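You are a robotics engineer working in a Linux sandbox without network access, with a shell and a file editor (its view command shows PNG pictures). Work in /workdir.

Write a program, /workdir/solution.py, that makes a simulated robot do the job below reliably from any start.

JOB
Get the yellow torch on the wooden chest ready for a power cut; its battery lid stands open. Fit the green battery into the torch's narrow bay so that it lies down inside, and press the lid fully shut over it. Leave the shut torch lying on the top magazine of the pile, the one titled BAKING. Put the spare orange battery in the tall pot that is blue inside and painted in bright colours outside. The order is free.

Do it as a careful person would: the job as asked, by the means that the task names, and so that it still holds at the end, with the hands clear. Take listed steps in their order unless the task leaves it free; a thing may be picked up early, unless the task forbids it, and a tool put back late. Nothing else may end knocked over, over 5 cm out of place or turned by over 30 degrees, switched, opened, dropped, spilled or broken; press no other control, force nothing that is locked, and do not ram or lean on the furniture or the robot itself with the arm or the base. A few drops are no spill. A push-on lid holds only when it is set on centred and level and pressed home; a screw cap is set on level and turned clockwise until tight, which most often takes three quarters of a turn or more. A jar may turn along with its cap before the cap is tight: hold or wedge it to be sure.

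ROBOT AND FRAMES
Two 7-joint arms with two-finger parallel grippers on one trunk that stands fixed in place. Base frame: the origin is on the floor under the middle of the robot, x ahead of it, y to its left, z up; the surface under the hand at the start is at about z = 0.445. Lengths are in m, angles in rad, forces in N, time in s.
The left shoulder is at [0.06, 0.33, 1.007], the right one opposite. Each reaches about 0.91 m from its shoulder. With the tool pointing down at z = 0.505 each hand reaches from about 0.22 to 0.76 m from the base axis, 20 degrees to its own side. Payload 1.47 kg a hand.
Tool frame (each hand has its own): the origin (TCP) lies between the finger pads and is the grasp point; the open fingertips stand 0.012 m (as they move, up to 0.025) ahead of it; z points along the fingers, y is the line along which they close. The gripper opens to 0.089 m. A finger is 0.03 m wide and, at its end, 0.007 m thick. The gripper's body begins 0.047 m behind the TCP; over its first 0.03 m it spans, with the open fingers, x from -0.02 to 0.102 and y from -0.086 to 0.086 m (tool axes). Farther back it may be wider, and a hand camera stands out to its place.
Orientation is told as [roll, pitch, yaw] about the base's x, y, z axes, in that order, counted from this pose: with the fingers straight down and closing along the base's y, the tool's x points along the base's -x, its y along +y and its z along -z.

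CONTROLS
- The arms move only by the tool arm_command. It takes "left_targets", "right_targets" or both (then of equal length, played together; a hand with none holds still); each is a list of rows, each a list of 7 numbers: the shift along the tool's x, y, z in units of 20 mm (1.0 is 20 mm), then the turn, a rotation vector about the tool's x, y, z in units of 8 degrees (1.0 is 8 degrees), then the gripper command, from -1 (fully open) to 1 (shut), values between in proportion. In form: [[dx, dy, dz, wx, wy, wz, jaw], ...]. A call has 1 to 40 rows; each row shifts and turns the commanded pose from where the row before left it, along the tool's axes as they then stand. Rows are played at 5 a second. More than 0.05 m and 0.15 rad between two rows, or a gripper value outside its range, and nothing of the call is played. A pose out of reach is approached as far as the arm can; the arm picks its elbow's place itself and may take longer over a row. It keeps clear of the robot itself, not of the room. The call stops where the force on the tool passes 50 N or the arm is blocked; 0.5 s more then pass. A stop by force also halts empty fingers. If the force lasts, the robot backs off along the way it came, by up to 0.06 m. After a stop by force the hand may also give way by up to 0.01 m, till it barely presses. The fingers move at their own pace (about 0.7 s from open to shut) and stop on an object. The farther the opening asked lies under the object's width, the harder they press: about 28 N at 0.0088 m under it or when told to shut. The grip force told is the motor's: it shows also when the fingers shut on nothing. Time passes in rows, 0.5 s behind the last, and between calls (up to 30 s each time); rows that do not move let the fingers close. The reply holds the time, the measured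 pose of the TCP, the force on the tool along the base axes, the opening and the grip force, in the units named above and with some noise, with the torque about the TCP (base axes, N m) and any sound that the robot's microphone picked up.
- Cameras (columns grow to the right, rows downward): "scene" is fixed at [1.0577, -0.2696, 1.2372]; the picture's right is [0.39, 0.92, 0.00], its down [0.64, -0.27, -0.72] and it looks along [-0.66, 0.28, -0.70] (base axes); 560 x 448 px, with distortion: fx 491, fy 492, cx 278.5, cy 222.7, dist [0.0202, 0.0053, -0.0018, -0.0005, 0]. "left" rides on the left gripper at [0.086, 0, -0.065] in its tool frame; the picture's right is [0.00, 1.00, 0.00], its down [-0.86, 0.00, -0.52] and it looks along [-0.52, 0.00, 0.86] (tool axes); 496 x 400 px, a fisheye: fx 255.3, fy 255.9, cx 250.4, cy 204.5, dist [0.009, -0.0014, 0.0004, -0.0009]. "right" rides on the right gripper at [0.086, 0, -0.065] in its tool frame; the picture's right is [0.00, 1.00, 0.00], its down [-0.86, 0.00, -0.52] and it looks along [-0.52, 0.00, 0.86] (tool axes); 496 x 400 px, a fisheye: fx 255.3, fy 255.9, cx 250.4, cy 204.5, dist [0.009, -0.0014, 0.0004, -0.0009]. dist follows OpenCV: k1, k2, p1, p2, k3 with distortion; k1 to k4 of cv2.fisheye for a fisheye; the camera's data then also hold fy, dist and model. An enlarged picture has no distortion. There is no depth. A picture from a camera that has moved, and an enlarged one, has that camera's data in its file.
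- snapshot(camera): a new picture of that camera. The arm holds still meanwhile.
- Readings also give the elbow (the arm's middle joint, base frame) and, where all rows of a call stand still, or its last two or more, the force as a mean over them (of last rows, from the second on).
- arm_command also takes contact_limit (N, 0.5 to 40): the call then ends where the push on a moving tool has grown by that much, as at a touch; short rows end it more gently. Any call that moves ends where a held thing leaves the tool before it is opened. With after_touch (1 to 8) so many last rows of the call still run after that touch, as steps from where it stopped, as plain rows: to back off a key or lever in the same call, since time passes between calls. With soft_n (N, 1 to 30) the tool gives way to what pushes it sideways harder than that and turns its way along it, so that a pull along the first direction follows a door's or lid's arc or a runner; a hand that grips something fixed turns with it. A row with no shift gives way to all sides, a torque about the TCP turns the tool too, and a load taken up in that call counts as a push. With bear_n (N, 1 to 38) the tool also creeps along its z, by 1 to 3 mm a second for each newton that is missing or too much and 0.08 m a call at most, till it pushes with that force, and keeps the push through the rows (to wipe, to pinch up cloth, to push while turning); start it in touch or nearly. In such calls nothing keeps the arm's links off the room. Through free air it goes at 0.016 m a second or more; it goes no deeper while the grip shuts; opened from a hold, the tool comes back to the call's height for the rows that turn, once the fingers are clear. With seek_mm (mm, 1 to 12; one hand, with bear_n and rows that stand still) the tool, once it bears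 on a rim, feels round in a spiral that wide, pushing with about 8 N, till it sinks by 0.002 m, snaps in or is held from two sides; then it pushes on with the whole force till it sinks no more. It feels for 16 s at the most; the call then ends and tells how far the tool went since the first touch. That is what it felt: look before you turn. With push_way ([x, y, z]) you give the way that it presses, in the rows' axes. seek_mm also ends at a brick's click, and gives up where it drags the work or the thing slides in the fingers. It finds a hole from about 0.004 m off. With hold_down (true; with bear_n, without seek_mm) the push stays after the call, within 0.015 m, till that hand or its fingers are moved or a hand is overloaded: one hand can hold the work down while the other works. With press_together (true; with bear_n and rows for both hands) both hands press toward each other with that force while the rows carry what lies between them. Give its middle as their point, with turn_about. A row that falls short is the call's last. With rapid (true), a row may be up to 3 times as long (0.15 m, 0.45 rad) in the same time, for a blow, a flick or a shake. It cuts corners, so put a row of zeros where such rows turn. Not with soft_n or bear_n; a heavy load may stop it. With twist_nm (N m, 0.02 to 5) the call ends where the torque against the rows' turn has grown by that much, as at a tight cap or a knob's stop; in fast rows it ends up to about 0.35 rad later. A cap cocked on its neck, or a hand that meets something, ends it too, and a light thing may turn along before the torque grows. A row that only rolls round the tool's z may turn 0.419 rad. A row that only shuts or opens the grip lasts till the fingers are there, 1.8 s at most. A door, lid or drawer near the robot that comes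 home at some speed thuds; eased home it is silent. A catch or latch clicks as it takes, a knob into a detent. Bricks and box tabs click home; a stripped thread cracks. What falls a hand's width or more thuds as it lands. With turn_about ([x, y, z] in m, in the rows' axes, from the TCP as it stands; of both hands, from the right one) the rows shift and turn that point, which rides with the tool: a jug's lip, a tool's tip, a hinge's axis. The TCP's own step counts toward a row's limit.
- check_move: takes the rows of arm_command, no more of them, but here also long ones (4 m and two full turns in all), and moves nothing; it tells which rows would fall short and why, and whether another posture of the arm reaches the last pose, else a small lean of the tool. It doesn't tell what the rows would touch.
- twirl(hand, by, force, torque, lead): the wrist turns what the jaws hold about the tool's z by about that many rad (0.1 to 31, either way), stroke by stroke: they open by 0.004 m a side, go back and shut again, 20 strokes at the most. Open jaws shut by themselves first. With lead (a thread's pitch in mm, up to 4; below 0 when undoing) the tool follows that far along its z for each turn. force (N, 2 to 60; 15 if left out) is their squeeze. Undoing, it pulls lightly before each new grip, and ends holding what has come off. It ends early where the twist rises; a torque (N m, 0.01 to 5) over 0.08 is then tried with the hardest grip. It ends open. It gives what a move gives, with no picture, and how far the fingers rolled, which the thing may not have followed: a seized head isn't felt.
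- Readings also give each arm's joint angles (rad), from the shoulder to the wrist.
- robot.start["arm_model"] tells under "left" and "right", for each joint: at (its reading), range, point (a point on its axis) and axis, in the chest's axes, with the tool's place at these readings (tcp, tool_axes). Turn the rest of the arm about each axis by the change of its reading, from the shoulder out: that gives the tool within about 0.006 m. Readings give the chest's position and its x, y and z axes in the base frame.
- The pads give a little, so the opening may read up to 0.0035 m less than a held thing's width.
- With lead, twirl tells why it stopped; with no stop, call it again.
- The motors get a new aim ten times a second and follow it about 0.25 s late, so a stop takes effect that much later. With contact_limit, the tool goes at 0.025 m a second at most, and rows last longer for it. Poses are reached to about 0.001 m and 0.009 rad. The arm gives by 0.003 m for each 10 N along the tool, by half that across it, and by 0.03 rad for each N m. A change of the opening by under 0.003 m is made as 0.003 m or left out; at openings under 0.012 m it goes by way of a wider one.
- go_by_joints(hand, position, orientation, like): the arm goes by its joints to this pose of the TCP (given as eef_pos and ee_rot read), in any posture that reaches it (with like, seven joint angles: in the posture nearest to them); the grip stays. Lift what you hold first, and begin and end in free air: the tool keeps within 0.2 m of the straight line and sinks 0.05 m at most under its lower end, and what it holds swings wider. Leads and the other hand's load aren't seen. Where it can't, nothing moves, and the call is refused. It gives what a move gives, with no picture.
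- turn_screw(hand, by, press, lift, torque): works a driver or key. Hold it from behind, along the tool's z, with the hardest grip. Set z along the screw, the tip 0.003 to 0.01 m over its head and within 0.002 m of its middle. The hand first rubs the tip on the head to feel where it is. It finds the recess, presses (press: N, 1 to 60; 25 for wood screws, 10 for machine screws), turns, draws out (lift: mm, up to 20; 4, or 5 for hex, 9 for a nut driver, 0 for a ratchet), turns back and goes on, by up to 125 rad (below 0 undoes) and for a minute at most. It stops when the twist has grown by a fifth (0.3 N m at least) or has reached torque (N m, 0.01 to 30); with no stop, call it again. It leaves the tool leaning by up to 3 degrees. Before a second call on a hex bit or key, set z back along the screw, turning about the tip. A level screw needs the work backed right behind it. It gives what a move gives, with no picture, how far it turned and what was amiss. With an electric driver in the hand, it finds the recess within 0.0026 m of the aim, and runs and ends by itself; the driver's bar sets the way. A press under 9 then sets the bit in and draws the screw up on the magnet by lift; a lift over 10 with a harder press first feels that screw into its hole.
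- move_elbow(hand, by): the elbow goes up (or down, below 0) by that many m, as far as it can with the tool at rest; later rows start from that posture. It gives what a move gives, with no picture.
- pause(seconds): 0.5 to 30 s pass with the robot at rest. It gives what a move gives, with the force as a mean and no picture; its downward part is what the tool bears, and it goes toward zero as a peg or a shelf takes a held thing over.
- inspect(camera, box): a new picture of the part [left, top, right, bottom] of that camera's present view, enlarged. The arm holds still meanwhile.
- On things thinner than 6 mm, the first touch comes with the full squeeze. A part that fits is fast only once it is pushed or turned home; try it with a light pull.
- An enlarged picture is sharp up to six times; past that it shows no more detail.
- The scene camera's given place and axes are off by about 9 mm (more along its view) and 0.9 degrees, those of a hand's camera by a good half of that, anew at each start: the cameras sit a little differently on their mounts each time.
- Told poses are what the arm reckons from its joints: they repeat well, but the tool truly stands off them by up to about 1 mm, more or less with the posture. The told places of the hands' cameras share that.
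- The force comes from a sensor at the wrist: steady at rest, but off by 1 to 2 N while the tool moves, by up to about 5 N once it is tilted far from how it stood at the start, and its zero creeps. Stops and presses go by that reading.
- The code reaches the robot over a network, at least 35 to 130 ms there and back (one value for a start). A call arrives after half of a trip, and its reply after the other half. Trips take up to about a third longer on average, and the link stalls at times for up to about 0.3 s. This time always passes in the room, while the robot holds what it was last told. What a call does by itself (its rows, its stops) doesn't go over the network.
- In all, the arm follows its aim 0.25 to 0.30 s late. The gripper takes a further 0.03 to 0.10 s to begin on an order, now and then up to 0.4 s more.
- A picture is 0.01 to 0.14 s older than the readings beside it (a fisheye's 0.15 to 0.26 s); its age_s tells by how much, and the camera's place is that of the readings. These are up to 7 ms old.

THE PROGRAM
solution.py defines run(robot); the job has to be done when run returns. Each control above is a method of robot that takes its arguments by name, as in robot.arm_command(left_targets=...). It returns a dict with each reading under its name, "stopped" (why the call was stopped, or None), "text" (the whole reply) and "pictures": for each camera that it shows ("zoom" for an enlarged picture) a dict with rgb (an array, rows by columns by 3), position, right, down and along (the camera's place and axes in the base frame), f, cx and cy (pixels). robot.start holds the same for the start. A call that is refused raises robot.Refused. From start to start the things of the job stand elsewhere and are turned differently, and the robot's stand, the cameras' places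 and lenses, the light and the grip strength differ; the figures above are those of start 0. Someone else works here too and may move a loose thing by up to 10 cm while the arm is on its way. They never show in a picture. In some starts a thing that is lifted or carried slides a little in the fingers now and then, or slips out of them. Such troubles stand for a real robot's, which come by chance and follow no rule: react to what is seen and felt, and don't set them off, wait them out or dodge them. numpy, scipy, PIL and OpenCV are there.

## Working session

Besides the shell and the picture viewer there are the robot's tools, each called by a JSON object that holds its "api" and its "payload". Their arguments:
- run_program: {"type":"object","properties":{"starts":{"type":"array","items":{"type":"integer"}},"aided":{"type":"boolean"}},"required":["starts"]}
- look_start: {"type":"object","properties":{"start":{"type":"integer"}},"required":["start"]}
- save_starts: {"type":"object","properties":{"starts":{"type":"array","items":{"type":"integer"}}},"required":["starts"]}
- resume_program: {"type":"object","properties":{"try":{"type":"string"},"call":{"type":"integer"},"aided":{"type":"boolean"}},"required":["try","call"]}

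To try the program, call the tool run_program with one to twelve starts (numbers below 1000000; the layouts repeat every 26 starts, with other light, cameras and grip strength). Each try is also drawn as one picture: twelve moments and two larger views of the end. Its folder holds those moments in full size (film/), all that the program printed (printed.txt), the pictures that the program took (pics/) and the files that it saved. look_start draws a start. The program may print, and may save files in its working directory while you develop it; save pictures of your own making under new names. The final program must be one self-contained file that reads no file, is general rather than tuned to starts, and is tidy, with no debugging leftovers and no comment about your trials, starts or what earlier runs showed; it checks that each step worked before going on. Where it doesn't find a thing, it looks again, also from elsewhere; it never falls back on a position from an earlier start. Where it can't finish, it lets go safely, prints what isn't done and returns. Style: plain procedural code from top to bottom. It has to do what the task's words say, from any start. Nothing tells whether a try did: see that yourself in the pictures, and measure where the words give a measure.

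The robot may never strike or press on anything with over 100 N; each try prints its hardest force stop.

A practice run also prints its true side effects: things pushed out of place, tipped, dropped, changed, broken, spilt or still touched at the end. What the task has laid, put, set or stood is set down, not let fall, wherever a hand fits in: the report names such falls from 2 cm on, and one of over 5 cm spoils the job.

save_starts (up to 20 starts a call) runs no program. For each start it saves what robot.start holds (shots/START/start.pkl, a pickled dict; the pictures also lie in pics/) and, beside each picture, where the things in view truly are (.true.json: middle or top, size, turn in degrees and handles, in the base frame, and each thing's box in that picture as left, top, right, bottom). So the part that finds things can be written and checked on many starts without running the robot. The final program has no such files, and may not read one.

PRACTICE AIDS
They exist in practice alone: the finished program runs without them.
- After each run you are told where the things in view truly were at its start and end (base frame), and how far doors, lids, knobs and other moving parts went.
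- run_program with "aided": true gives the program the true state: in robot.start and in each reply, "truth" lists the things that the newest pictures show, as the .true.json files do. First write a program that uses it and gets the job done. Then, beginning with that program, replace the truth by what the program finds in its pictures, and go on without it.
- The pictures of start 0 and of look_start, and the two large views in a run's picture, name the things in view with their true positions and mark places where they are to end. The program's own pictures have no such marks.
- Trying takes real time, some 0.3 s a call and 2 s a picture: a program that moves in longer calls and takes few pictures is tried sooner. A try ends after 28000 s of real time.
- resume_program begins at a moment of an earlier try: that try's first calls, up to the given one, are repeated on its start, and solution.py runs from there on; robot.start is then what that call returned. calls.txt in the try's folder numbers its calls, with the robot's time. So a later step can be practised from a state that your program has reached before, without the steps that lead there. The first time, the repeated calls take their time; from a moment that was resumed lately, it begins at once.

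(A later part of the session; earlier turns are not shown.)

```bash
cd /workdir && cat dev/p2_find.py
```

```text
# ---------------------------------------------------------------- finding things

def ramp(values, zero, one):
    return np.clip((values - zero) / (one - zero), 0, 1)


def with_colours(cam):
    """The picture with maps, from 0 to 1, of the colours that tell the things apart."""
    rgb = cv2.GaussianBlur(np.float32(cam['rgb']) / 255, (0, 0), 0.6)
    hue, colour, light = cv2.split(cv2.cvtColor(rgb, cv2.COLOR_RGB2HSV))
    fine = cv2.morphologyEx(rgb[..., 2], cv2.MORPH_TOPHAT, np.ones((2 * int(cam['f'] / 80) + 1,) * 2))
    maps = {'yellow': ramp(hue, 35, 42) * ramp(hue, 72, 62) * ramp(colour, 0.35, 0.55),
            'green': ramp(hue, 85, 105) * ramp(hue, 170, 155) * ramp(colour, 0.12, 0.3),
            'blue': ramp(hue, 170, 182) * ramp(hue, 222, 210) * ramp(colour, 0.2, 0.35),
            'orange': ramp(hue, 14, 20) * ramp(hue, 38, 32) * ramp(colour, 0.45, 0.65) * ramp(light, 0.4, 0.65),
            'black': ramp(light, 0.5, 0.35) * ramp(colour, 0.55, 0.35),
            'silver': ramp(colour, 0.55, 0.25) * ramp(light, 0.22, 0.36),
            'white': ramp(colour, 0.25, 0.15) * ramp(light, 0.45, 0.6),
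            'stripe': ramp(fine, 0.03, 0.16),
            'light': light, 'pale': rgb[..., 2]}
    maps['print'] = cv2.dilate(maps['stripe'], np.ones((5, 5))) * maps['orange']
    seen = unobstructed(cam)
    return dict(cam, maps={name: np.float32(image) for name, image in maps.items()},
                stacks={name: np.float32(np.dstack([image * seen, seen])) for name, image in maps.items()})


def outline(half_length, half_width):
    """Points round a rectangle in its own frame."""
    return np.vstack([lattice(np.linspace(-half_length, half_length, 9), [-half_width, half_width], [0.0]),
                      lattice([-half_length, half_length], np.linspace(-half_width, half_width, 7), [0.0])])


def looks_of(name):
    """What a thing looks like: (colour, points, whether the colour is there or not) for each of its parts."""
    if name == 'pot':
        return [('blue', ring(POT_RADIUS - 0.003, 36), True), ('blue', ring(POT_RADIUS - 0.014), True),
                ('blue', ring(POT_RADIUS + 0.003, 36), False)]
    if name == 'pile':
        length, width = PILE_HALF
        return [('white', outline(length - 0.006, width - 0.006), True),
                ('white', outline(length + 0.022, width + 0.022), False),
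                ('stripe', lattice(np.linspace(-0.11, 0.11, 9), np.linspace(-0.08, 0.08, 7), [0.0]), True)]
    if name == 'torch':
        along = np.array([-0.018, -0.015, -0.005, 0.01, 0.025, 0.04, 0.054, 0.058])
        return [('yellow', lattice(along, [-0.024], [0.004, RIM, RIM]), True),
                ('yellow', lattice(along, [0.024], [0.004, RIM, RIM]), True),
                ('black', lattice([-0.056, -0.042], [-0.025, -0.012, 0.012, 0.025], [0.052]), True),
                ('black', lattice([-0.028, -0.024], [-0.025, -0.012, 0.012, 0.025], [0.052]), True),
                ('yellow', lattice(along[2:], [-0.033, 0.033], [0.0, RIM]), False)]
    top = np.linspace(-0.6, 0.6, 5)
    return [(name, arcs([-0.018, -0.012, 0.0, 0.005], top * 1.3), True),
            ('stripe', arcs([np.mean(STRIPES[0])], top * 1.3), True),
            ('stripe', arcs([np.mean(STRIPES[1])], top * 1.3), True),
            ('silver', arcs([0.017, 0.021, 0.026], top * 0.8), True),
            ('silver', np.vstack([lattice([0.037], [-0.008, 0.008], [0.015]),
                                  lattice([0.02], [-0.027, 0.027], [0.0])]), False)]


def likeness(name, views, spots, level):
    """How well a thing at each of the spots [x, y, yaw] matches the two views that show it best."""
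    cos, sin = np.cos(spots[:, 2:]), np.sin(spots[:, 2:])
    scores = np.ones((len(views), len(spots)))
    parts = looks_of(name)
    for colour, points, present in parts:
        x, y, z = points.T
        where = np.dstack([spots[:, :1] + cos * x - sin * y, spots[:, 1:2] + sin * x + cos * y,
                           np.broadcast_to(level + z, (len(spots), len(z)))])
        for score, view in zip(scores, views):
            values, seen = cv2.split(sample(view['stacks'][colour], view, where))
            share = seen.mean(axis=1)
            found = values.mean(axis=1) / np.maximum(share, 0.01)
            score *= (found if present else 1 - 0.9 * found) * ramp(share, 0.35, 0.8)
    return np.sort(np.maximum(scores, 0) ** (1 / len(parts)), axis=0)[-2:].mean(axis=0)


def over_pile(points, margin=0.015):
    if 'pile' not in things:
        return np.zeros(np.shape(points)[:-1], bool)
    return (np.abs(within(things['pile'], points))[..., :2] < np.add(PILE_HALF, margin)).all(axis=-1)


def seeds_for(name, views, level, on_pile):
    """The places where a thing's colours are strongest, and the size of its patch of colour."""
    colours, height, size = {'pot': (['blue'], 0.0, 0.08), 'pile': (['white'], 0.0, 0.2),
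                             'torch': (['yellow', 'black'], RIM, 0.055),
                             'green': (['green'], 0.011, 0.024), 'orange': (['print'], 0.011, 0.03)}[name]
    step = 0.004
    grid = level_grid(level + height, step)
    cells = int(size / step) | 1
    strength = sum(np.prod([cv2.blur(sample(view['stacks'][colour], view, grid)[..., 0], (cells, cells))
                            for colour in colours], axis=0) for view in views)
    if name not in ('pile', 'pot'):
        strength[over_pile(grid) != on_pile] = 0
    seeds = []
    while len(seeds) < (14 if name == 'orange' or on_pile else 6) and strength.max() > 0.03 ** len(colours):
        i, j = np.unravel_index(strength.argmax(), strength.shape)
        seeds.append(grid[i, j, :2])
        cv2.circle(strength, (int(j), int(i)), int(0.7 * cells), 0, -1)
    return seeds, size


def search(name, views, on_pile=False):
    """The likeliest pose of a thing on the chest or on the pile, and its score from 0 to 1."""
    level = REST[name] + PILE_HEIGHT * on_pile
    seeds, size = seeds_for(name, views, level, on_pile)
    yaws = {'pot': [0.0], 'pile': np.arange(12) * np.pi / 12}.get(name, np.arange(24) * np.pi / 12)
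    best, best_score = np.zeros(3), 0.0
    for seed in seeds:
        step = np.array([size / 9, size / 9, 0 if name == 'pot' else np.pi / 12])
        spots = lattice(*(middle + step[0] * np.arange(-5, 6) for middle in seed), yaws)
        for _ in range(6):
            scores = likeness(name, views, spots, level)
            spot, score = spots[scores.argmax()], scores.max()
            if score < 0.6 * best_score:
                break
            step = step / 2
            spots = spot + step * lattice(*[np.arange(-2, 3)] * 3)
        if score > best_score:
            best, best_score = spot, score
    return upright([best[0], best[1], level], best[2]), best_score


def cell_edges(view, pose):
    """Edges on a battery's label that face the camera: (colour, points, way along, way to more of the colour)."""
    eye = within(pose, view['position'])
    spread = np.arccos(min(1.0, CELL_RADIUS / np.hypot(eye[1], eye[2]))) - 0.12
    angles = np.arctan2(eye[1], eye[2]) + np.linspace(-spread, spread, 25)
    along = np.stack([0 * angles, np.cos(angles), -np.sin(angles)], axis=1)
    return [('pale', arcs([station], angles), along, np.array([way, 0.0, 0.0]))
            for stripe in STRIPES for station, way in zip(stripe, (1, -1))]


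def bay_edges(last):
    """Edges of the bay's rim as seen from over the torch's head, up to a station along the torch."""
    x, y = np.eye(3)[:2]
    near, far = BAY_MIDDLE - BAY_HALF[0], BAY_MIDDLE + BAY_HALF[0]
    along, across = np.linspace(near + 0.002, min(last, far - 0.002), 16), np.linspace(-0.017, 0.017, 24)
    edges = [('light', lattice([near], across, [RIM]), y, -x)]
    for side in (-1, 1):
        edges.append(('yellow', lattice(along, [side * BODY_HALF], [RIM]), x, -side * y))
        edges.append(('light', lattice(along, [side * BAY_HALF[1]], [RIM]), x, side * y))
    if last > far:
        edges.append(('yellow', lattice([HINGE[0]], across, [RIM]), y, -x))
    return edges


def fit_edges(view, edges, guess, doubt, reaches=(0.005, 0.003, 0.0015, 0.001)):
    """The pose, about doubt off the guess, that lays the edges on the picture's, and the share that then fit."""
    def pixels(pose, points):
        return np.stack(project(view, placed(pose, points)), axis=-1).astype(float)

    points = np.vstack([edge[1] for edge in edges])
    per_metre = view['f'] / np.linalg.norm(placed(guess, points).mean(axis=0) - view['position'])
    change = np.zeros(6)
    for reach in reaches:
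        pose = chained(guess, change * doubt)
        offsets = np.arange(-reach * per_metre - 1.5, reach * per_metre + 1.5, 0.5)
        normals, targets, weights = [], [], []
        for colour, part, along, inward in edges:
            at = pixels(pose, part)
            normal = (pixels(pose, part + 0.001 * along) - at) @ [[0, 1], [-1, 0]]
            normal *= np.sign((normal * (pixels(pose, part + 0.001 * inward) - at)).sum(axis=1))[:, None]
            normal /= np.maximum(np.linalg.norm(normal, axis=1), 1e-9)[:, None]
            lines = np.float32(at[:, None] + offsets[:, None] * normal[:, None])
            profile = cv2.remap(view['maps'][colour], lines, None, cv2.INTER_LINEAR, borderMode=cv2.BORDER_REPLICATE)
            rise = cv2.GaussianBlur(np.gradient(profile, axis=1), (9, 1), 1.5)
            peak = (rise * (1 - 0.5 * (offsets / offsets[-1]) ** 2))[:, 1:-1].argmax(axis=1) + 1
            before, top, after = (rise[np.arange(len(peak)), peak + k] for k in (-1, 0, 1))
            nudge = np.clip((after - before) / np.maximum(4 * top - 2 * before - 2 * after, 1e-6), -1, 1)
            normals.append(normal)
            targets.append(at + normal * (offsets[peak] + 0.5 * nudge)[:, None])
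            weights.append(ramp(top, 0.004, 0.016))
        normals, targets, weights = np.vstack(normals), np.vstack(targets), np.concatenate(weights)
        for _ in range(4):
            def gaps(trial):
                return ((pixels(chained(guess, trial * doubt), points) - targets) * normals).sum(axis=1) / per_metre

            gap = gaps(change)
            slopes = np.stack([gaps(change + 0.1 * unit) - gaps(change - 0.1 * unit) for unit in np.eye(6)], 1) / 0.2
            trust = weights / (1 + (gap / (0.3 * reach)) ** 2) ** 2 / 0.0004 ** 2
            change -= np.linalg.solve(slopes.T * trust @ slopes + np.eye(6), slopes.T * trust @ gap + change)
    return chained(guess, change * doubt), float(np.mean((np.abs(gaps(change)) < 0.0006) & (weights > 0.3)))
```

```bash
cd /workdir && cat dev/p3_room.py dev/p4_look.py
```

```text
# ---------------------------------------------------------------- room for the hand

def fingertip(opening):
    """How far the fingertips stand ahead of the TCP."""
    return np.sqrt(0.055 ** 2 - (opening / 2 - 0.009) ** 2) - 0.030


def finger_boxes(opening):
    """Lowest and highest corners of the fingers and their links, in the hand's frame."""
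    half = opening / 2
    parts = ((-fingertip(opening), 0.010, half + 0.010), (0.010, 0.030, half + 0.033),
             (0.030, 0.080, 0.054 + 0.82 * half))
    return [((-0.015, min(side * half, side * outer), low), (0.015, max(side * half, side * outer), high))
            for side in (-1, 1) for low, high, outer in parts]


def boxes_of(name):
    """Lowest and highest corners of a thing's parts in its own frame; the part that is gripped comes first."""
    if name == 'hand':
        return [((-0.028, -0.053, 0.047), (0.028, 0.053, 0.070)), ((-0.040, -0.053, 0.070), (0.040, 0.053, 0.150)),
                ((0.030, -0.020, 0.085), (0.060, 0.020, 0.125)), ((-0.116, -0.022, 0.053), (-0.030, 0.022, 0.100))]
    if name == 'pile':
        return [((-0.157, -0.122, -PILE_HEIGHT), (0.157, 0.122, 0.0))]
    if name == 'torch':
        lid = [((0.057, -BODY_HALF, RIM), (0.074, BODY_HALF, 0.095)),
               ((0.067, -BODY_HALF, 0.095), (0.086, BODY_HALF, 0.125))]
        return [((-0.021, -BODY_HALF, 0.0), (0.061, BODY_HALF, 0.049)), ((-0.062, -0.031, 0.0), (-0.021, 0.031, 0.056)),
                ((-0.046, -0.007, 0.056), (-0.030, 0.007, 0.074))] + lid * ('lid' not in done)
    return [((-CELL_HALF, -CELL_RADIUS, -CELL_RADIUS), (CELL_HALF, CELL_RADIUS, CELL_RADIUS))]


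def points_in(boxes):
    """Points about a centimetre apart that fill the boxes."""
    return np.vstack([lattice(*(np.linspace(a, b, int((b - a) / 0.014) + 2) for a, b in zip(*box))) for box in boxes])


def hand_points(opening):
    """Points that fill the hand, in its own frame."""
    return points_in(finger_boxes(opening) + boxes_of('hand'))


def clearance(poses, points, without=()):
    """How near the points come, at any of the poses, to the robot's trunk or to a thing; 0 if under the chest's top."""
    points = np.vstack([placed(pose, points) for pose in poses])
    nearest = points[:, 0].min() - 0.15 if points[:, 2].min() > TABLE - 0.004 else 0.0
    for name, pose in things.items():
        if name in without:
            continue
        local = within(pose, points)
        if name == 'pot':
            wall = np.hypot(local[:, 0], local[:, 1]) - POT_RADIUS - POT_TAPER * np.minimum(local[:, 2], 0)
            outside = [np.stack([wall, local[:, 2]], axis=1)]
        else:
            outside = [np.maximum(low - local, local - high) for low, high in np.array(boxes_of(name))]
        for beyond in outside:
            nearest = min(nearest, np.linalg.norm(np.maximum(beyond, 0), axis=1).min())
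    return nearest


def in_reach(hand, pose, margin):
    """Whether the wrist lies within the arm's length of the shoulder at that pose."""
    x, y, z = within(pose, [0.06, 0.33 * SIDE[hand], 1.007])
    return np.hypot(np.hypot(x, y) - 0.076, z - 0.247) < 0.646 - margin / 2


def wound(hand, pose):
    """The pose with its yaw wound to where the wrist has most room to turn."""
    middle = np.arctan2(pose[1] - 0.33 * SIDE[hand], pose[0] - 0.06) + SIDE[hand] * (np.pi - 0.3)
    return np.r_[pose[:3], nearest_turn(pose[3], middle), pose[4:]]


def shaft(pose):
    """Poses on the way straight down to a pose."""
    return [at_height(pose, height) for height in np.arange(pose[2], POT_TOP, 0.025)] or [pose]


def workable(hand, pose, points, without, margin):
    """Whether a hand reaches a pose and can come down to it without touching anything."""
    return in_reach(hand, pose, margin) and clearance(shaft(pose), points, without) > margin


# ---------------------------------------------------------------- moving

def measured(hand):
    """The hand's pose as read, with its yaw wound as the wrist stands."""
    pose = np.r_[now[hand + '_eef_pos'], Rotation.from_euler('xyz', now[hand + '_ee_rot']).as_euler('ZXY')]
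    twist = SIDE[hand] * now[hand + '_joint angles'][6]
    pose[3] = wound(hand, pose - [0, 0, 0, twist, 0, 0])[3] + twist
    return pose


def push_on(hand):
    """The upward force on the hand."""
    return now[hand + '_ft_force'][2]


def torque_about(hand, point):
    """The torque on the hand about a point."""
    return now[hand + '_ft_torque'] - np.cross(point - measured(hand)[:3], now[hand + '_ft_force'])


def rows_through(hand, poses, step, turn):
    """Rows that lead from the hand's aim through the poses in straight lines."""
    rows, flip = [], np.array([-1, 1, -1])
    for start, end in zip([aim[hand]] + poses, poses):
        count = int(max(np.linalg.norm(end[:3] - start[:3]) / step, np.linalg.norm(end[3:] - start[3:]) / turn)) + 1
        stops = np.linspace(start, end, count + 1)
        for here, there in zip(stops, stops[1:]):
            spin = Rotation.from_matrix(turn_of(here).T @ turn_of(there)).as_rotvec()
            rows.append([*(flip * within(here, there[:3]) / 0.02).tolist(), *(flip * spin / np.radians(8)).tolist(),
                         float(1 - 2 * jaws[hand] / OPEN)])
    return rows


def can_follow(robot, hand, poses):
    try:
        return 'every row' in robot.check_move(**{hand + '_targets': rows_through(hand, poses, 1.0, 1.5)})['text']
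    except robot.Refused:
        return False


def play(robot, hand, poses, step, **options):
    """Send the hand through the poses; False if it was stopped on the way."""
    rows = rows_through(hand, poses, step, 0.13)
    for first in range(0, len(rows), 40):
        now.update(robot.arm_command(**{hand + '_targets': rows[first:first + 40]}, **options))
        if 'click' in now['text']:
            heard.add('click')
        if now['stopped']:
            aim[hand] = measured(hand)
            return False
    aim[hand] = poses[-1]
    return True


def unwound(hand, pose):
    """The pose with its yaw wound nearest to the hand's present one."""
    return np.r_[pose[:3], nearest_turn(pose[3], aim[hand][3]), pose[4:]]


def check_load(hand):
    """Give up the step if what the hand held is no longer between its fingers."""
    if hand in loads and now[hand + '_opening'] < 0.024:
        name = loads.pop(hand)[0]
        raise RuntimeError(f'the {name} slipped out of the fingers')


def follow(robot, hand, poses, step=0.04):
    """Move through free air."""
    arrived = play(robot, hand, poses, step)
    if not arrived:
        reason = now['stopped']
        now.update(robot.pause(seconds=1.0))
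    check_load(hand)
    if not arrived:
        raise RuntimeError(f'the {hand} hand was stopped: {reason}')
    miss = apart(aim[hand], measured(hand))
    if miss > 0.002:
        aim[hand] = measured(hand)
    if miss > 0.012:
        raise RuntimeError(f'the {hand} hand fell short')


def move(robot, hand, pose, step=0.04):
    follow(robot, hand, [unwound(hand, pose)], step)


def settle(robot, hand, pose):
    """Move to a pose and take out what the arm lags behind it."""
    move(robot, hand, pose, 0.02)
    for _ in range(2):
        lag = np.r_[pose[:3] - measured(hand)[:3], 0, 0, 0]
        if np.linalg.norm(lag[:2]) > 0.0006:
            play(robot, hand, [aim[hand] + lag], 0.02)


def feel_down(robot, hand, height, force, step=0.004):
    """Lower the hand towards a height; True if it met that force on the way."""
    arrived = play(robot, hand, [at_height(aim[hand], height)], step, contact_limit=force)
    if not arrived and hand in loads:
        now.update(robot.pause(seconds=0.6))
    check_load(hand)
    return not arrived


def set_jaws(robot, hand, opening):
    jaws[hand] = opening
    play(robot, hand, [aim[hand]], 0.01)


def rise(robot, hand, height=HIGH):
    if aim[hand][2] < height:
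        move(robot, hand, at_height(aim[hand], height))


def travel(robot, hand, pose):
    """Go to a pose by a way that leads over everything."""
    pose = wound(hand, pose)
    start = at_height(aim[hand], max(aim[hand][2], HIGH))
    end = at_height(pose, max(pose[2], HIGH))
    middle = np.r_[0.48, 0.1 * SIDE[hand], 0.75, (start[3] + end[3]) / 2, 0.0, 0.0]
    for way in ([start, end, pose], [start, middle, end, pose]):
        if can_follow(robot, hand, way):
            return follow(robot, hand, way)
    raise RuntimeError(f'the {hand} hand finds no way')


def on_side(hand, place):
    """A level pose (x, y, z, yaw) of the left hand, mirrored for the right one."""
    return upright(place[:3], place[3]) * [1, SIDE[hand], 1, SIDE[hand], 1, 1]


def park(robot, hand):
    pose = on_side(hand, PARK)
    if apart(aim[hand], pose) > 0.02:
        travel(robot, hand, pose)


def make_way(robot, hand):
    """Park the other hand."""
    park(robot, 'left' if hand == 'right' else 'right')


# ---------------------------------------------------------------- looking

def take_picture(robot, hand):
    """A picture from the hand at rest, with what of the hand and its load stands in front of the room."""
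    now.update(robot.pause(seconds=0.6))
    check_load(hand)
    pose = measured(hand)
    in_front = [placed(pose, points_in([box])) for box in finger_boxes(now[hand + '_opening'])]
    if hand in loads:
        name, in_hand = loads[hand]
        in_front += [placed(chained(pose, in_hand), points_in([box])) for box in boxes_of(name)]
    return dict(robot.snapshot(camera=hand)['pictures'][hand], in_front=in_front)


def look(robot, hand):
    return with_colours(remounted(take_picture(robot, hand), mounts[hand]))


def enlarge(robot, hand, view, points):
    """An enlarged picture of the part of the hand's present view that holds the points."""
    pixels = np.array(project(view, points))
    low, high = pixels.min(axis=1), pixels.max(axis=1)
    half = int(np.clip((high - low).max() / 2 + 6, 40, 150))
    column, row = np.clip((low + high) / 2, half, np.subtract(view['rgb'].shape[1::-1], half)).astype(int).tolist()
    picture = robot.inspect(camera=hand, box=[column - half, row - half, column + half, row + half])
    return with_colours(remounted(picture['pictures']['zoom'], mounts[hand]))


def survey(robot, hand, shift=0.0):
    """Views of the chest from four sides; the first survey also finds how the hand's camera is mounted."""
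    make_way(robot, hand)
    rise(robot, hand)
    jaws[hand] = OPEN
    pictures = []
    for place in SURVEY:
        travel(robot, hand, on_side(hand, np.add(place, [0.0, shift, 0.0, 0.0])))
        pictures.append(take_picture(robot, hand))
    if hand not in mounts:
        mount, agreeing = find_mount(pictures)
        if agreeing < 100:
            raise RuntimeError(f'the views of the {hand} camera do not agree')
        mounts[hand] = mount
    return [with_colours(remounted(picture, mounts[hand])) for picture in pictures]


def seen_at(name, views):
    """The pose in which the views show a thing, on the chest or on the pile, or None."""
    for on_pile in (False, True)[:1 if name in ('pile', 'pot') else 2]:
        pose, score = search(name, views, on_pile)
        if score >= SEEN[name]:
            return pose
    return None


def note_things(names, views):
    """Note the pose of those of the things that the views show, and return the others."""
    poses = {name: seen_at(name, views) for name in names}
    things.update({name: pose for name, pose in poses.items() if pose is not None})
    return [name for name in names if poses[name] is None]


def find(robot, names):
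    """Survey the chest, from more places if need be, until the things are found."""
    views = []
    for hand, shift in (('right', 0.0), ('left', 0.0), ('right', 0.1), ('right', -0.1)):
        views += survey(robot, hand, shift)
        names = note_things(names, views)
        if not names:
            return
    raise RuntimeError('cannot see: ' + ', '.join(names))


def need(robot, *names):
    """Make sure that the places of these things are known."""
    missing = [name for name in names if name not in things]
    if missing:
        find(robot, missing)


def confirm(view, name, tolerance):
    """Find a thing anew in a view from above it; give up the step if it is no longer where it was."""
    for other in set(things) - {name, 'pile'}:
        pose, score = search(other, [view])
        if score > 0.88 and np.linalg.norm(pose[:2] - things[other][:2]) > 0.02:
            things[other] = pose
    believed = things[name]
    if note_things([name], [view]):
        raise RuntimeError(f'the {name} is not where it was')
    if apart(believed, things[name]) > tolerance:
        raise RuntimeError(f'the {name} has moved')


def fit_cell(view, guess, doubt):
    """A battery's exact pose from the stripes on its label, or None."""
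    for shift in (0.0, 0.005, -0.005):
        start = chained(guess, [shift, 0, 0, 0, 0, 0])
        pose, share = fit_edges(view, cell_edges(view, start), start, np.array(doubt))
        if share > 0.75:
            return pose
    return None


def fit_bay(view, guess, last=1.0):
    """The torch's exact pose from the rim of its bay, seen up to a station along it."""
    for shift in (0.0, 0.005, -0.005):
        start = chained(guess, [shift, 0, 0, 0, 0, 0])
        pose, share = fit_edges(view, bay_edges(last), start, np.array([0.004, 0.004, 0.002, 0.05, 0.0, 0.0]))
        if share > 0.75:
            return pose
    raise RuntimeError('cannot make out the bay')
```

```bash
cd /workdir && cat dev/p5_task.py
```

```text
# ---------------------------------------------------------------- carrying

def grip_widths(name, in_hand):
    """A thing's width between the fingers, and the opening with which they come down round it."""
    if name == 'torch':
        return 2 * BODY_HALF, 0.080
    by_the_ends = abs(np.sin(in_hand[3])) > 0.7
    return (2 * CELL_HALF, 0.080) if by_the_ends else (2 * CELL_RADIUS - 0.001, 0.050)


def grips_on(name, turns, lean=35):
    """Ways to take a thing, the most upright first: the thing's pose in the hand, and the hand's pose."""
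    middle, shifts, pivot, room = (0.008, [0.0], 0.025, 0.022) if name == 'torch' else (0.0, [0.0, 0.009, -0.009], 0.0, 0.0135)
    pitches = [pitch for pitch in (0, 6, -6, 12, -12, 22, -22, 35, -35) if abs(pitch) <= lean]
    ways = lattice(shifts, turns, np.radians([0, 5, -5, 10, -10, 14, -14]), np.radians(pitches))
    effort = np.abs(ways[:, 2:]) @ [1.0, 1.1] + 0.3 * np.abs(np.sin(ways[:, 1])) + 30 * np.abs(ways[:, 0])
    grips = []
    for shift, turn, roll, pitch in ways[np.argsort(effort, kind='stable')]:
        hand = np.array([middle, 0, pivot, turn, 0, pitch])
        width = grip_widths(name, hand)[0]
        corner = (width / 2 + 0.009) * abs(np.sin(roll)) + 0.015 * abs(np.sin(pitch)) + shift * np.sin(pitch)
        depth = min(0.011 + pivot / 6, (room - corner) / np.cos(pitch))
        grip = chained(hand, [shift, 0, fingertip(width) - depth, 0, 0, 0])
        if depth > 0.004:
            grips.append((inverse(grip), chained(np.array([0, pivot * np.sin(roll), 0, 0, roll, 0]), grip)))
    return grips


def plan_carry(robot, name, hands, grips, end_poses, into=None):
    """A hand and a grip that take a thing to one of the end poses for that grip: (hand, pose in the hand, grip, end)."""
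    checks = 0
    for margin in (0.012, 0.005):
        for (in_hand, grip), hand in product(grips, hands):
            points = hand_points(grip_widths(name, in_hand)[1])
            start = wound(hand, chained(things[name], grip))
            if checks > 20 or not workable(hand, start, points, [name], margin):
                continue
            if name == 'torch' and clearance(shaft(start), points_in(boxes_of('hand'))) < 0.005:
                continue
            ends = sorted((wound(hand, end) for end in end_poses(in_hand)), key=lambda end: abs(end[3] - start[3]))
            end = next((end for end in ends if workable(hand, end, points, [name, into], margin)), None)
            if end is not None:
                checks += 1
                make_way(robot, hand)
                way = [at_height(aim[hand], max(aim[hand][2], HIGH)), at_height(start, HIGH), start,
                       at_height(start, HIGH), at_height(end, HIGH), end]
                if can_follow(robot, hand, way):
                    return hand, in_hand, grip, end
    return None


def grasp(robot, hand, name, in_hand, pose):
    """Come down round a thing from just above, shut the fingers on it and lift it clear of its ground."""
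    width = grip_widths(name, in_hand)[0]
    if feel_down(robot, hand, pose[2], 5.0) and aim[hand][2] > pose[2] + 0.003:
        raise RuntimeError(f'the fingers met something beside the {name}')
    set_jaws(robot, hand, 0.0)
    if abs(now[hand + '_opening'] - width) > 0.004:
        raise RuntimeError(f'the fingers did not close on the {name}')
    things.pop(name, None)
    loads[hand] = (name, in_hand)
    move(robot, hand, at_height(pose, pose[2] + 0.025), 0.008)


def pick_up(robot, hand, name, in_hand, grip):
    """Look at a thing from high up and from close by, and take it."""
    rise(robot, hand)
    jaws[hand] = OPEN
    travel(robot, hand, at_height(chained(things[name], grip), HIGH))
    confirm(look(robot, hand), name, 0.012)

    jaws[hand] = grip_widths(name, in_hand)[1]
    pose = chained(things[name], grip)
    move(robot, hand, at_height(pose, pose[2] + (0.085 if name == 'torch' else 0.06)))
    view = look(robot, hand)
    confirm(view, name, 0.008)
    if name != 'torch':
        close = enlarge(robot, hand, view, placed(things[name], outline(0.042, 0.03)))
        exact = fit_cell(close, things[name], [0.004, 0.004, 0.0005, 0.1, 0.0, 0.0])
        if exact is None:
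            raise RuntimeError(f'cannot make out the label of the {name} battery')
        things[name] = at_height(exact, things[name][2])

    pose = chained(things[name], grip)
    move(robot, hand, at_height(pose, aim[hand][2] - 0.015))
    grasp(robot, hand, name, in_hand, pose)


def raised(poses, points):
    """The poses, each lifted until the points clear everything there and at its neighbours."""
    heights = []
    for pose in poses:
        heights.append(pose[2])
        while heights[-1] < 0.75 and clearance([at_height(pose, heights[-1])], points) < 0.018:
            heights[-1] += 0.01
    return [at_height(pose, height) for pose, height in zip(poses, maximum_filter1d(heights, 3))]


def carry_low(robot, hand, end):
    """Carry the load to a pose by the way that keeps it lowest, so that it cannot fall far."""
    name, in_hand = loads[hand]
    start, end = aim[hand], wound(hand, end)
    sagging = placed(in_hand - [0, 0, 0.006, 0, 0, 0], points_in(boxes_of(name)))
    points = np.vstack([hand_points(grip_widths(name, in_hand)[0]), sagging])
    sideways = np.array([end[1] - start[1], start[0] - end[0], 0, 0, 0, 0])
    count = int(min(max(np.linalg.norm(sideways) / 0.016, abs(end[3] - start[3]) / 0.15), 32)) + 3
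    ways = []
    for bend in (0.0, 0.25, -0.25, 0.5, -0.5):
        line = np.linspace(start, end, count) + np.outer(np.sin(np.linspace(0, np.pi, count)), bend * sideways)
        way = raised([at_height(pose, REST[name] + 0.025 - in_hand[2]) for pose in line], points)
        ways.append((np.mean(way, axis=0)[2] + 0.03 * abs(bend), way))
    for _, way in sorted(ways, key=lambda option: option[0]):
        way = [at_height(start, max(start[2], way[0][2])), *way[1:], end]
        if can_follow(robot, hand, way):
            return follow(robot, hand, way, 0.025)
    return travel(robot, hand, end)


def let_go(robot, hand, opening):
    """Open the fingers and draw the hand straight up."""
    loads.pop(hand, None)
    set_jaws(robot, hand, opening)
    move(robot, hand, at_height(aim[hand], aim[hand][2] + 0.04), 0.01)
    rise(robot, hand)


def put_down(robot, hand, end):
    """Carry the load to where the hand's pose is end, lower it until it rests there and let go."""
    name, in_hand = loads[hand]
    carry_low(robot, hand, at_height(end, end[2] + 0.025))
    if not feel_down(robot, hand, end[2] - 0.025, 6.0, 0.002):
        raise RuntimeError(f'nothing to set the {name} on')
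    let_go(robot, hand, grip_widths(name, in_hand)[1])
    things[name] = chained(end, in_hand)


def turned(point):
    """Level poses at a point, turned every way."""
    return [upright(point, yaw) for yaw in np.arange(12) * np.pi / 6]


def holding(goals, in_hand):
    """The hand's poses that bring a thing, held so, to each of the goals."""
    return [chained(goal, inverse(in_hand)) for goal in goals]


def free_spots(name, near):
    """Points of the chest's middle, nearest first, where a thing can lie well apart from all others."""
    spots = lattice(np.arange(0.38, 0.67, 0.02), np.arange(-0.26, 0.17, 0.02), [REST[name]])
    room = 0.11 if name == 'torch' else 0.075
    for spot in spots[np.argsort(np.linalg.norm(spots[:, :2] - near, axis=1))]:
        if clearance([upright(spot)], np.array([[0, 0, 0.02], [0, 0, 0.12]]), [name]) > room:
            yield spot


def relay(robot, name, suits):
    """Move a thing to a free spot where it lies as suits the next step."""
    grips = grips_on(name, np.arange(0, 4, 2 if name == 'torch' else 1) * np.pi / 2, 22 if name == 'torch' else 35)
    for spot in free_spots(name, [0.49, -0.06] if name == 'torch' else things[name][:2]):
        goals = [goal for goal in turned(spot) if suits(goal)]
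        plan = goals and plan_carry(robot, name, ['right', 'left'], grips, partial(holding, goals))
        if plan:
            hand, in_hand, grip, end = plan
            pick_up(robot, hand, name, in_hand, grip)
            return put_down(robot, hand, end)
    raise RuntimeError(f'no way to move the {name}')


def fetch(robot, name, hands, grips, end_poses, into):
    """Pick a thing up for one of the end poses, first moving it to a better place if need be; (hand, end)."""
    plan = plan_carry(robot, name, hands, grips, end_poses, into)
    if plan is None:
        in_hand, grip = grips[0]
        points = hand_points(grip_widths(name, in_hand)[1])
        takers = [hand for hand in hands if any(in_reach(hand, end, 0.005) for end in end_poses(in_hand))] or hands
        relay(robot, name, lambda goal: any(workable(hand, chained(goal, grip), points, [name], 0.02) for hand in takers))
        plan = plan_carry(robot, name, hands, grips, end_poses, into)
    if plan is None:
        raise RuntimeError(f'no way to take the {name}')
    hand, in_hand, grip, end = plan
    pick_up(robot, hand, name, in_hand, grip)
    return hand, end


# ---------------------------------------------------------------- the spare battery

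def pot_holds_orange(robot, hand, yaw):
    """Look straight down into the pot for the orange label."""
    make_way(robot, hand)
    jaws[hand] = OPEN
    travel(robot, hand, chained(upright([*things['pot'][:2], HIGH], yaw), [0.06, 0, 0, 0, 0, 0]))
    view = look(robot, hand)
    confirm(view, 'pot', 0.02)
    floor = placed(at_height(things['pot'], TABLE + 0.03), lattice(*[np.linspace(-0.02, 0.02, 21)] * 2, [0.0]))
    red, _, blue = np.float32(sample(view['rgb'], view, floor[None])[0]).T
    return np.mean(red > 1.5 * blue + 10) > 0.08


def pot_orange(robot):
    """Lower the orange battery into the pot as far as the hand goes, and let it go there."""
    need(robot, 'pot')
    if 'orange' not in things and pot_holds_orange(robot, 'right', np.pi):
        return
    need(robot, 'orange')
    hand, end = fetch(robot, 'orange', ['right', 'left'], grips_on('orange', [0.0, np.pi]),
                      lambda in_hand: turned([*things['pot'][:2], POT_TOP - 0.026]), 'pot')
    carry_low(robot, hand, at_height(end, HIGH + 0.01))
    confirm(look(robot, hand), 'pot', 0.02)
    move(robot, hand, upright([*things['pot'][:2], POT_TOP + 0.05], end[3]))
    if feel_down(robot, hand, end[2], 3.0) and aim[hand][2] > POT_TOP - 0.015:
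        raise RuntimeError('the hand met the rim of the pot')
    let_go(robot, hand, 0.038)
    if not pot_holds_orange(robot, hand, end[3]):
        raise RuntimeError('the orange battery is not in the pot')


# ---------------------------------------------------------------- the torch

def over_bay(torch, height, station=BAY_MIDDLE):
    """The level pose at a station along the torch and a height over its underside."""
    return chained(torch, [station, 0, height, 0, 0, 0])


def lid_sweep(torch):
    """Hand poses in which the shut fingers sweep the lid from behind its open place to nearly shut."""
    edges = [on_lid(LID_OPEN, 0.056, 0.025)] + [on_lid(angle, 0.056, 0.008) for angle in np.radians(range(100, 15, -12))]
    return [chained(torch, upright(edge + [0.015, 0, fingertip(0.0)])) for edge in edges]


def hands_at(torch, margin):
    """The hands that have reach and room to fit the battery and shut the lid with the torch lying so."""
    poses = [over_bay(torch, 0.055), lid_sweep(torch)[0], over_bay(torch, 0.07, 0.0)]
    points = hand_points(0.04)
    return [hand for hand in ('right', 'left') if all(workable(hand, pose, points, ['torch', 'green'], margin) for pose in poses)]


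def come_over_torch(robot, margin=0.004):
    """Bring a hand over the torch, which is first moved if none can work on it; the hand and its view."""
    need(robot, 'torch')
    if not hands_at(things['torch'], margin):
        relay(robot, 'torch', partial(hands_at, margin=0.02))
    hand = hands_at(things['torch'], margin)[0]
    make_way(robot, hand)
    jaws[hand] = OPEN
    travel(robot, hand, at_height(over_bay(things['torch'], 0.0, 0.035), HIGH))
    view = look(robot, hand)
    confirm(view, 'torch', 0.02)
    return hand, view


def green_on_torch(robot, hand, view):
    """The green battery's pose in the torch's frame, from a view from above; None if it is not on the torch."""
    close = enlarge(robot, hand, view, placed(over_bay(things['torch'], RIM, 0.01), outline(0.06, 0.045)))
    top = placed(things['torch'], lattice(np.linspace(-0.05, 0.07, 49), np.linspace(-0.025, 0.025, 21), [RIM + 0.015]))
    green = sample(close['maps']['green'], close, top[None])[0]
    if green.mean() < 0.03:
        things['torch'] = at_height(fit_bay(close, things['torch']), things['torch'][2])
        return None
    label = np.average(top, axis=0, weights=green) - [0, 0, 0.01]
    for turn, pitch in lattice(np.radians(sorted(range(-180, 180, 15), key=abs)), np.radians([0, 40, -40])):
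        guess = chained(np.r_[label, things['torch'][3] + turn, 0, pitch], [-np.mean(STRIPES), 0, 0, 0, 0, 0])
        cell = fit_cell(close, guess, [0.004, 0.004, 0.012, 0.1, 0.0, 0.2])
        if cell is not None:
            return relative(things['torch'], cell)
    raise RuntimeError('cannot make out how the green battery lies on the torch')


def lies_true(cell):
    """Whether a battery with this pose in the torch's frame lies along the bay and level in its mouth or deeper."""
    off = np.abs(placed(cell, [[CELL_HALF, 0, 0], [-CELL_HALF, 0, 0]]) - [BAY_MIDDLE, 0, cell[2]]).max(axis=0)
    return (off < [CELL_HALF + 0.006, 0.006, 0.004]).all()


def lift_off_torch(robot, hand, cell):
    """Take the battery, lying askew with this pose in the torch's frame, by its upper end and lay it on the chest."""
    axis = turn_of(cell)[:, 0]
    heading = np.arctan2(axis[1], axis[0])
    point = placed(cell, [np.clip(-0.05 * np.sin(cell[5]), -0.02, 0.02), 0, 0])
    pose = upright(point, (heading + np.pi / 4) % (np.pi / 2) - np.pi / 4)
    width, jaws[hand] = grip_widths('green', relative(pose, cell))
    pose[2] = max(point[2] - 0.011, RIM + 0.001) + fingertip(width)
    in_hand, pose = relative(pose, cell), chained(things['torch'], pose)
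    move(robot, hand, at_height(pose, pose[2] + 0.06))
    now.update(robot.pause(seconds=0.6))
    empty = push_on(hand)
    grasp(robot, hand, 'green', in_hand, pose)
    now.update(robot.pause(seconds=0.6))
    _log('weight', empty - push_on(hand))
    if empty - push_on(hand) > 1.85:
        feel_down(robot, hand, pose[2], 6.0, 0.002)
        let_go(robot, hand, grip_widths('green', in_hand)[1])
        raise RuntimeError('the torch comes up with the battery')
    move(robot, hand, at_height(pose, pose[2] + 0.05), 0.008)
    clear_hands(robot)


def set_in_bay(robot):
    """Set the green battery, plus end to the hinge, into the mouth of the bay."""
    need(robot, 'green')
    mouth = RIM + CELL_RADIUS
    hand, end = fetch(robot, 'green', hands_at(things['torch'], 0.004), grips_on('green', [0.0], 12),
                      lambda in_hand: holding([over_bay(things['torch'], mouth - 0.005)], in_hand), 'torch')
    torch = things['torch']
    for go, height, last in ((carry_low, mouth + 0.09, 0.03), (move, mouth + 0.025, 0.002)):
        go(robot, hand, *holding([over_bay(torch, height)], loads[hand][1]))
        view = look(robot, hand)
        cell = chained(measured(hand), loads[hand][1])
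        both = [placed(cell, points_in(boxes_of('green'))), placed(over_bay(torch, RIM, 0.0), outline(0.02, 0.03))]
        close = enlarge(robot, hand, view, np.vstack(both))
        torch = fit_bay(close, torch, last)
        cell = fit_cell(close, cell, [0.004, 0.001, 0.003, 0.01, 0.0, 0.08])
        if cell is None:
            raise RuntimeError('the green battery has shifted in the fingers')
        loads[hand] = ('green', relative(measured(hand), cell))
    things['torch'] = at_height(torch, things['torch'][2])

    station = BAY_MIDDLE + globals().get('_OFF', 0)
    for _ in range(4):
        above, inside = holding([over_bay(torch, mouth + step, station) for step in (0.004, -0.006)], loads[hand][1])
        settle(robot, hand, above)
        middle = over_bay(torch, RIM, station)[:3]
        force, torque = push_on(hand), torque_about(hand, middle)
        feel_down(robot, hand, max(inside[2], torch[2] + RIM + fingertip(2 * CELL_RADIUS)), 15.0, 0.002)
        lever = (torque - torque_about(hand, middle)) @ turn_of(torch)[:, 1] / max(push_on(hand) - force, 7.0)
        _log('lever', station, lever, push_on(hand) - force)
        if abs(lever) < globals().get('_LEV', 0.015):
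            return let_go(robot, hand, 0.042)
        move(robot, hand, at_height(aim[hand], above[2]))
        station -= 0.0025 * np.sign(lever)
    raise RuntimeError('an end of the green battery keeps landing on the rim of the bay')


def press(robot, hand, station, height, is_home):
    """Press with the shut fingers on the torch, where they should sink to a height, harder until is_home()."""
    target = over_bay(things['torch'], height + fingertip(0.0), station)
    set_jaws(robot, hand, 0.0)
    move(robot, hand, at_height(target, target[2] + 0.045))
    feel_down(robot, hand, target[2] - 0.004, 4.0, 0.003)
    for force in (20.0, 30.0, 40.0):
        feel_down(robot, hand, target[2] - 0.02, np.clip(force - push_on(hand), 2.0, 40.0), 0.0012)
        gap = measured(hand)[2] - target[2]
        if is_home(gap):
            break
    rise(robot, hand)
    return gap


def fit_green(robot):
    """Get the green battery into the bay and push it down until it lies on the bay's floor."""
    hand, view = come_over_torch(robot, 0.012)
    cell = green_on_torch(robot, hand, view)
    if cell is None:
        set_in_bay(robot)
        hand, view = come_over_torch(robot)
        cell = green_on_torch(robot, hand, view)
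    if cell is None:
        raise RuntimeError('the green battery is not in the bay')
    if not lies_true(cell):
        lift_off_torch(robot, hand, cell)
        raise RuntimeError('the green battery lay askew on the torch')
    if press(robot, hand, BAY_MIDDLE, 0.0376, lambda gap: gap < 0.001) > 0.003:
        raise RuntimeError('the green battery does not go down into the bay')


def shut_lid(robot):
    """Sweep the lid down and press on its tab until it clicks."""
    hand, view = come_over_torch(robot)
    sweep = [unwound(hand, pose) for pose in lid_sweep(things['torch'])]
    set_jaws(robot, hand, 0.0)
    follow(robot, hand, [at_height(sweep[0], aim[hand][2]), sweep[0]], 0.02)
    swept = play(robot, hand, sweep[1:], 0.005, contact_limit=12.0)
    rise(robot, hand)
    if not swept:
        raise RuntimeError('the lid does not come down')

    hand, view = come_over_torch(robot)
    press(robot, hand, 0.001, 0.055, lambda gap: 'click' in heard)
    if 'click' not in heard:
        raise RuntimeError('the lid does not click shut')


def lay_torch(robot):
    """Lay the shut torch on the middle of the top magazine."""
    need(robot, 'pile', 'torch')
    hand, end = fetch(robot, 'torch', ['left', 'right'], grips_on('torch', [0.0, np.pi], 22),
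                      partial(holding, turned(things['pile'][:3])), 'pile')
    put_down(robot, hand, end)
    jaws[hand] = OPEN
    move(robot, hand, at_height(aim[hand], HIGH + 0.04))
    view = look(robot, hand)
    note_things(['pile'], [view])
    confirm(view, 'torch', 0.04)
    if not over_pile(things['torch'][:3], -0.06):
        raise RuntimeError('the torch is not on the middle of the magazine')


# ---------------------------------------------------------------- the job

def survey_chest(robot):
    """Learn how both hand cameras sit and where everything is."""
    missing = note_things(list(REST), survey(robot, 'left') + survey(robot, 'right'))
    if missing:
        find(robot, missing)


def clear_hands(robot):
    """Set down what a hand still holds on a free spot, open the fingers and raise the hands."""
    for hand in SIDE:
        if hand in loads and push_on(hand) < 5.0:
            name, in_hand = loads[hand]
            lowest = placed(chained(aim[hand], in_hand), points_in(boxes_of(name)))[:, 2].min()
            height = TABLE + aim[hand][2] - lowest
            ends = (np.r_[spot[:2], height, aim[hand][3] + turn, aim[hand][4:]]
                    for spot in free_spots(name, aim[hand][:2]) for turn in (0.0, 0.8, -0.8))
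            put_down(robot, hand, next((end for end in ends if workable(hand, end, hand_points(OPEN), [], 0.012)),
                                       at_height(aim[hand], height)))
        elif aim[hand][2] < HIGH - 0.03:
            let_go(robot, hand, jaws[hand] or np.clip(now[hand + '_opening'] + 0.02, 0.05, OPEN))


def take_stock(robot):
    """After a setback, free the hands and see anew where the loose things are."""
    clear_hands(robot)
    for name in note_things([name for name in things if name != 'pile'], survey(robot, 'right')):
        if name in ('green', 'orange'):
            del things[name]


def park_hands(robot):
    clear_hands(robot)
    for hand in SIDE:
        park(robot, hand)


def attempt(robot, step, tries=8):
    """Try a step until it works, taking stock after each setback; False if it never does."""
    for trial in range(tries):
        try:
            if trial:
                take_stock(robot)
            step(robot)
            return True
        except (RuntimeError, robot.Refused) as setback:
            print(f'{step.__name__}: {setback}')
    return False


def run(robot):
    for state in (mounts, loads, things, done, heard):
        state.clear()
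    now.update(robot.start)
    for hand in SIDE:
        aim[hand], jaws[hand] = measured(hand), OPEN

    attempt(robot, survey_chest)
    if attempt(robot, pot_orange):
        done.add('orange')
    if attempt(robot, fit_green):
        done.add('green')
    if 'green' in done and attempt(robot, shut_lid):
        done.add('lid')
    if 'lid' in done and attempt(robot, lay_torch):
        done.add('torch')
    attempt(robot, park_hands)
    print('done:', sorted(done))
```

```bash
cd /workdir && cat dev/wrap.py dev/lg.sh dev/build.py && ls runs | tail -12 && for s in 28 36; do echo == $s; cat runs/017_start$s/printed.txt | head -30; done
```

```text
# ================= DEV WRAPPER =================
import time as _time, pickle as _pickle, traceback as _tb
_F = open('log.txt', 'w')
_T = {}
_VIEWS = []; _CONF = []
_STOP = globals().get('_STOP')
def _log(*a):
    print('%6.1f' % now.get('clock', 0), *a, file=_F, flush=True)
def _f(p): return '[' + ' '.join('%.1f' % (v * 1000) for v in p[:3]) + ' | ' + ' '.join('%.1f' % np.degrees(v) for v in p[3:]) + ']'
def _truth(name, pose):
    key = {'pile': 'magazine', 'pot': 'painted pot', 'torch': 'torch'}.get(name, 'rechargeable battery')
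    c = [t for t in _T.get('all', []) if t['name'] == key]
    if not c: return ''
    t = max(c, key=lambda t: t['centre'][2]) if name == 'pile' else min(c, key=lambda t: np.linalg.norm(pose[:2] - t['centre'][:2]))
    a = np.radians(t['yaw'] + 90); d = pose[:3] - t['centre']
    z = d[2] + (0.028 if name == 'torch' else 0)
    return 'err(%.1f %.1f %.1f | %.1f) tilt %s' % (d[:2] @ [np.cos(a), np.sin(a)] * 1e3, d[:2] @ [-np.sin(a), np.cos(a)] * 1e3, z * 1e3, np.degrees(nearest_turn(pose[3] - a, 0)), t.get('tilt'))
def _state():
    o = []
    for t in _T.get('all', []):
        if t['name'] in ('torch', 'rechargeable battery', 'painted pot'): o.append('%s%s/%s/%s' % (t['name'][0], t['centre'], t['yaw'], t.get('tilt')))
        if t['name'].startswith('battery lid'): o.append('lid %s' % t['now'])
    return ' '.join(o)
class _Robot:
    def __init__(s, r): s.r = r; s.start = r.start; s.Refused = r.Refused; s.n = 0
    def __getattr__(s, k):
        f = getattr(s.r, k)
        def call(**kw):
            s.n += 1
            try: r = f(**kw)
            except s.r.Refused as e:
                _log('REFUSED', k, e); raise
            if 'truth' in r and k in ('snapshot', 'inspect'):
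                _T['all'] = r['truth']
                if k == 'snapshot': _log('   #%d truth' % s.n, _state())
            if k in ('snapshot', 'inspect') and 'truth' not in r: _log('   #%d' % s.n, k)
            if k == 'check_move' and 'every row' not in r['text']: _log('   #%d check:' % s.n, r['text'][:300].replace('\n', ' '))
            if k == 'arm_command':
                h = 'left' if 'left_targets' in kw else 'right'
                now.update(r)
                heard = [l for l in r['text'].split('\n') if 'heard' in l]
                _log('   #%d %s n%d' % (s.n, h[0], len(kw[h + '_targets'])), _f(measured(h)), 'F', r[h + '_ft_force'], 'w', r[h + '_opening'], str(r['stopped'] or '')[:300 if 'passed its' in str(r['stopped']) else 90], *heard)
            return r
        return call
def _wrap(name, after):
    f = globals()[name]
    def g(*a, **k):
        t = _time.process_time(); r = f(*a, **k); after(r, _time.process_time() - t, *a, **k); return r
    g.__name__ = name
    globals()[name] = g
_wrap('search', lambda r, t, name, views, on_pile=False: (r[1] > 0.45 or name in _CONF) and _log('  search', name, len(views), 'pile' * on_pile, '%.2f' % r[1], _f(r[0]), _truth(name, r[0]), '%.1fs' % t))
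_wrap('fit_edges', lambda r, t, view, edges, guess, *a: r[1] > .6 and _log('  fit', edges[0][0], '%.2f' % r[1], _f(r[0]), 'change', _f(relative(guess, r[0])), _truth('green' if edges[0][0] == 'pale' else 'torch', r[0])))
_wrap('find_mount', lambda r, t, *a: _log('  mount', _f(r[0]), r[1]))
_wrap('plan_carry', lambda r, t, robot, name, *a, **k: _log('  plan', name, r and (r[0], _f(r[2]), 'end', _f(r[3])), '%.1fs' % t))
def _keep(r, t, robot, hand, *a):
    _VIEWS.append(dict(cam={k: v for k, v in r.items() if k not in ('maps', 'stacks')}, hand=hand, pose=measured(hand), truth=_T.get('all'), things=dict(things), loads=dict(loads), call=robot.n, clock=now['clock'], done=set(done)))
_wrap('look', _keep); _wrap('enlarge', _keep)
def _keep2(r, t, robot, hand, *a):
    for i, v in enumerate(r): _VIEWS.append(dict(cam={k: x for k, x in v.items() if k not in ('maps', 'stacks')}, hand=hand, pose=upright(v['position'] + 9), truth=_T.get('all'), things=dict(things), loads={}, call=robot.n + i / 10, clock=now['clock'], done=set(done)))
_wrap('survey', _keep2)
_print = print
def _step(name):
    f = globals()[name]
    def g(*a, **k):
        _log('==', name, *[x for x in a[1:3] if isinstance(x, str)])
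        try: return f(*a, **k)
        except RuntimeError as e:
            _log('!!', name, e); raise
    g.__name__ = name
    globals()[name] = g
for _n in _STEPS: _step(_n)
_seen_at = seen_at
def seen_at(name, views):
    _CONF.append(name)
    try: return _seen_at(name, views)
    finally: _CONF.clear()
_run = run
def run(robot):
    try: _run(_Robot(robot))
    finally: _pickle.dump(dict(views=_VIEWS, mounts=dict(mounts)), open('views.pkl', 'wb'))
#!/bin/bash
# lg.sh RUN from-pattern [n] : compact log
sed -n "/$2/,\$p" /workdir/runs/$1/log.txt | grep -v '== \(let_go\|come_over\|carry_low\)\|search \(pot\|orange\|pile\)' | sed -E 's/ +/ /g; s/stopped in row ([0-9]+) \([a-z]+ hand\): (.{22}).*(\[heard.*)?/STOP\1 \2/; s/ p\[[^ ]* [^ ]* [^ ]*//; s/, / /g' | cut -c1-170 | head -${3:-60}
import sys,re
parts=['p0_head','p1_cam','p2_find','p3_room','p4_look','p5_task']
s=''.join(open(f'/workdir/dev/{p}.py').read() for p in parts)
if len(sys.argv)>1:
    t=open('/workdir/dev/p5_task.py').read()
    steps=[n for n in re.findall(r'^def (\w+)\(robot',t,re.M) if n not in('run','attempt','plan_carry','clear_hands','fetch')]+['find']
    s+='\n_STEPS=%r\n'%steps+open('/workdir/dev/wrap.py').read()
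    for extra in sys.argv[2:]: s+='\n'+open(f'/workdir/dev/{extra}.py').read()
open('/workdir/solution.py','w').write(s)
compile(s,'solution.py','exec')
print(len(s.split('\n')),'lines')
016_start3
016_start4
016_start7
016_start9
017_start26
017_start27
017_start28
017_start31
017_start34
017_start36
017_start37
017_start38
== 28
pot_orange: the orange is not where it was
fit_green: the fingers did not close on the torch
fit_green: the fingers did not close on the torch
fit_green: the fingers did not close on the torch
fit_green: the fingers did not close on the torch
fit_green: the torch has moved
done: ['green', 'lid', 'orange', 'torch']
== 36
pot_orange: the orange slipped out of the fingers
pot_orange: the orange slipped out of the fingers
fit_green: the fingers did not close on the torch
fit_green: the fingers met something beside the torch
fit_green: the fingers did not close on the torch
fit_green: the fingers did not close on the torch
fit_green: the fingers did not close on the torch
fit_green: the fingers did not close on the torch
fit_green: the fingers did not close on the torch
fit_green: the fingers did not close on the torch
done: ['orange']
```

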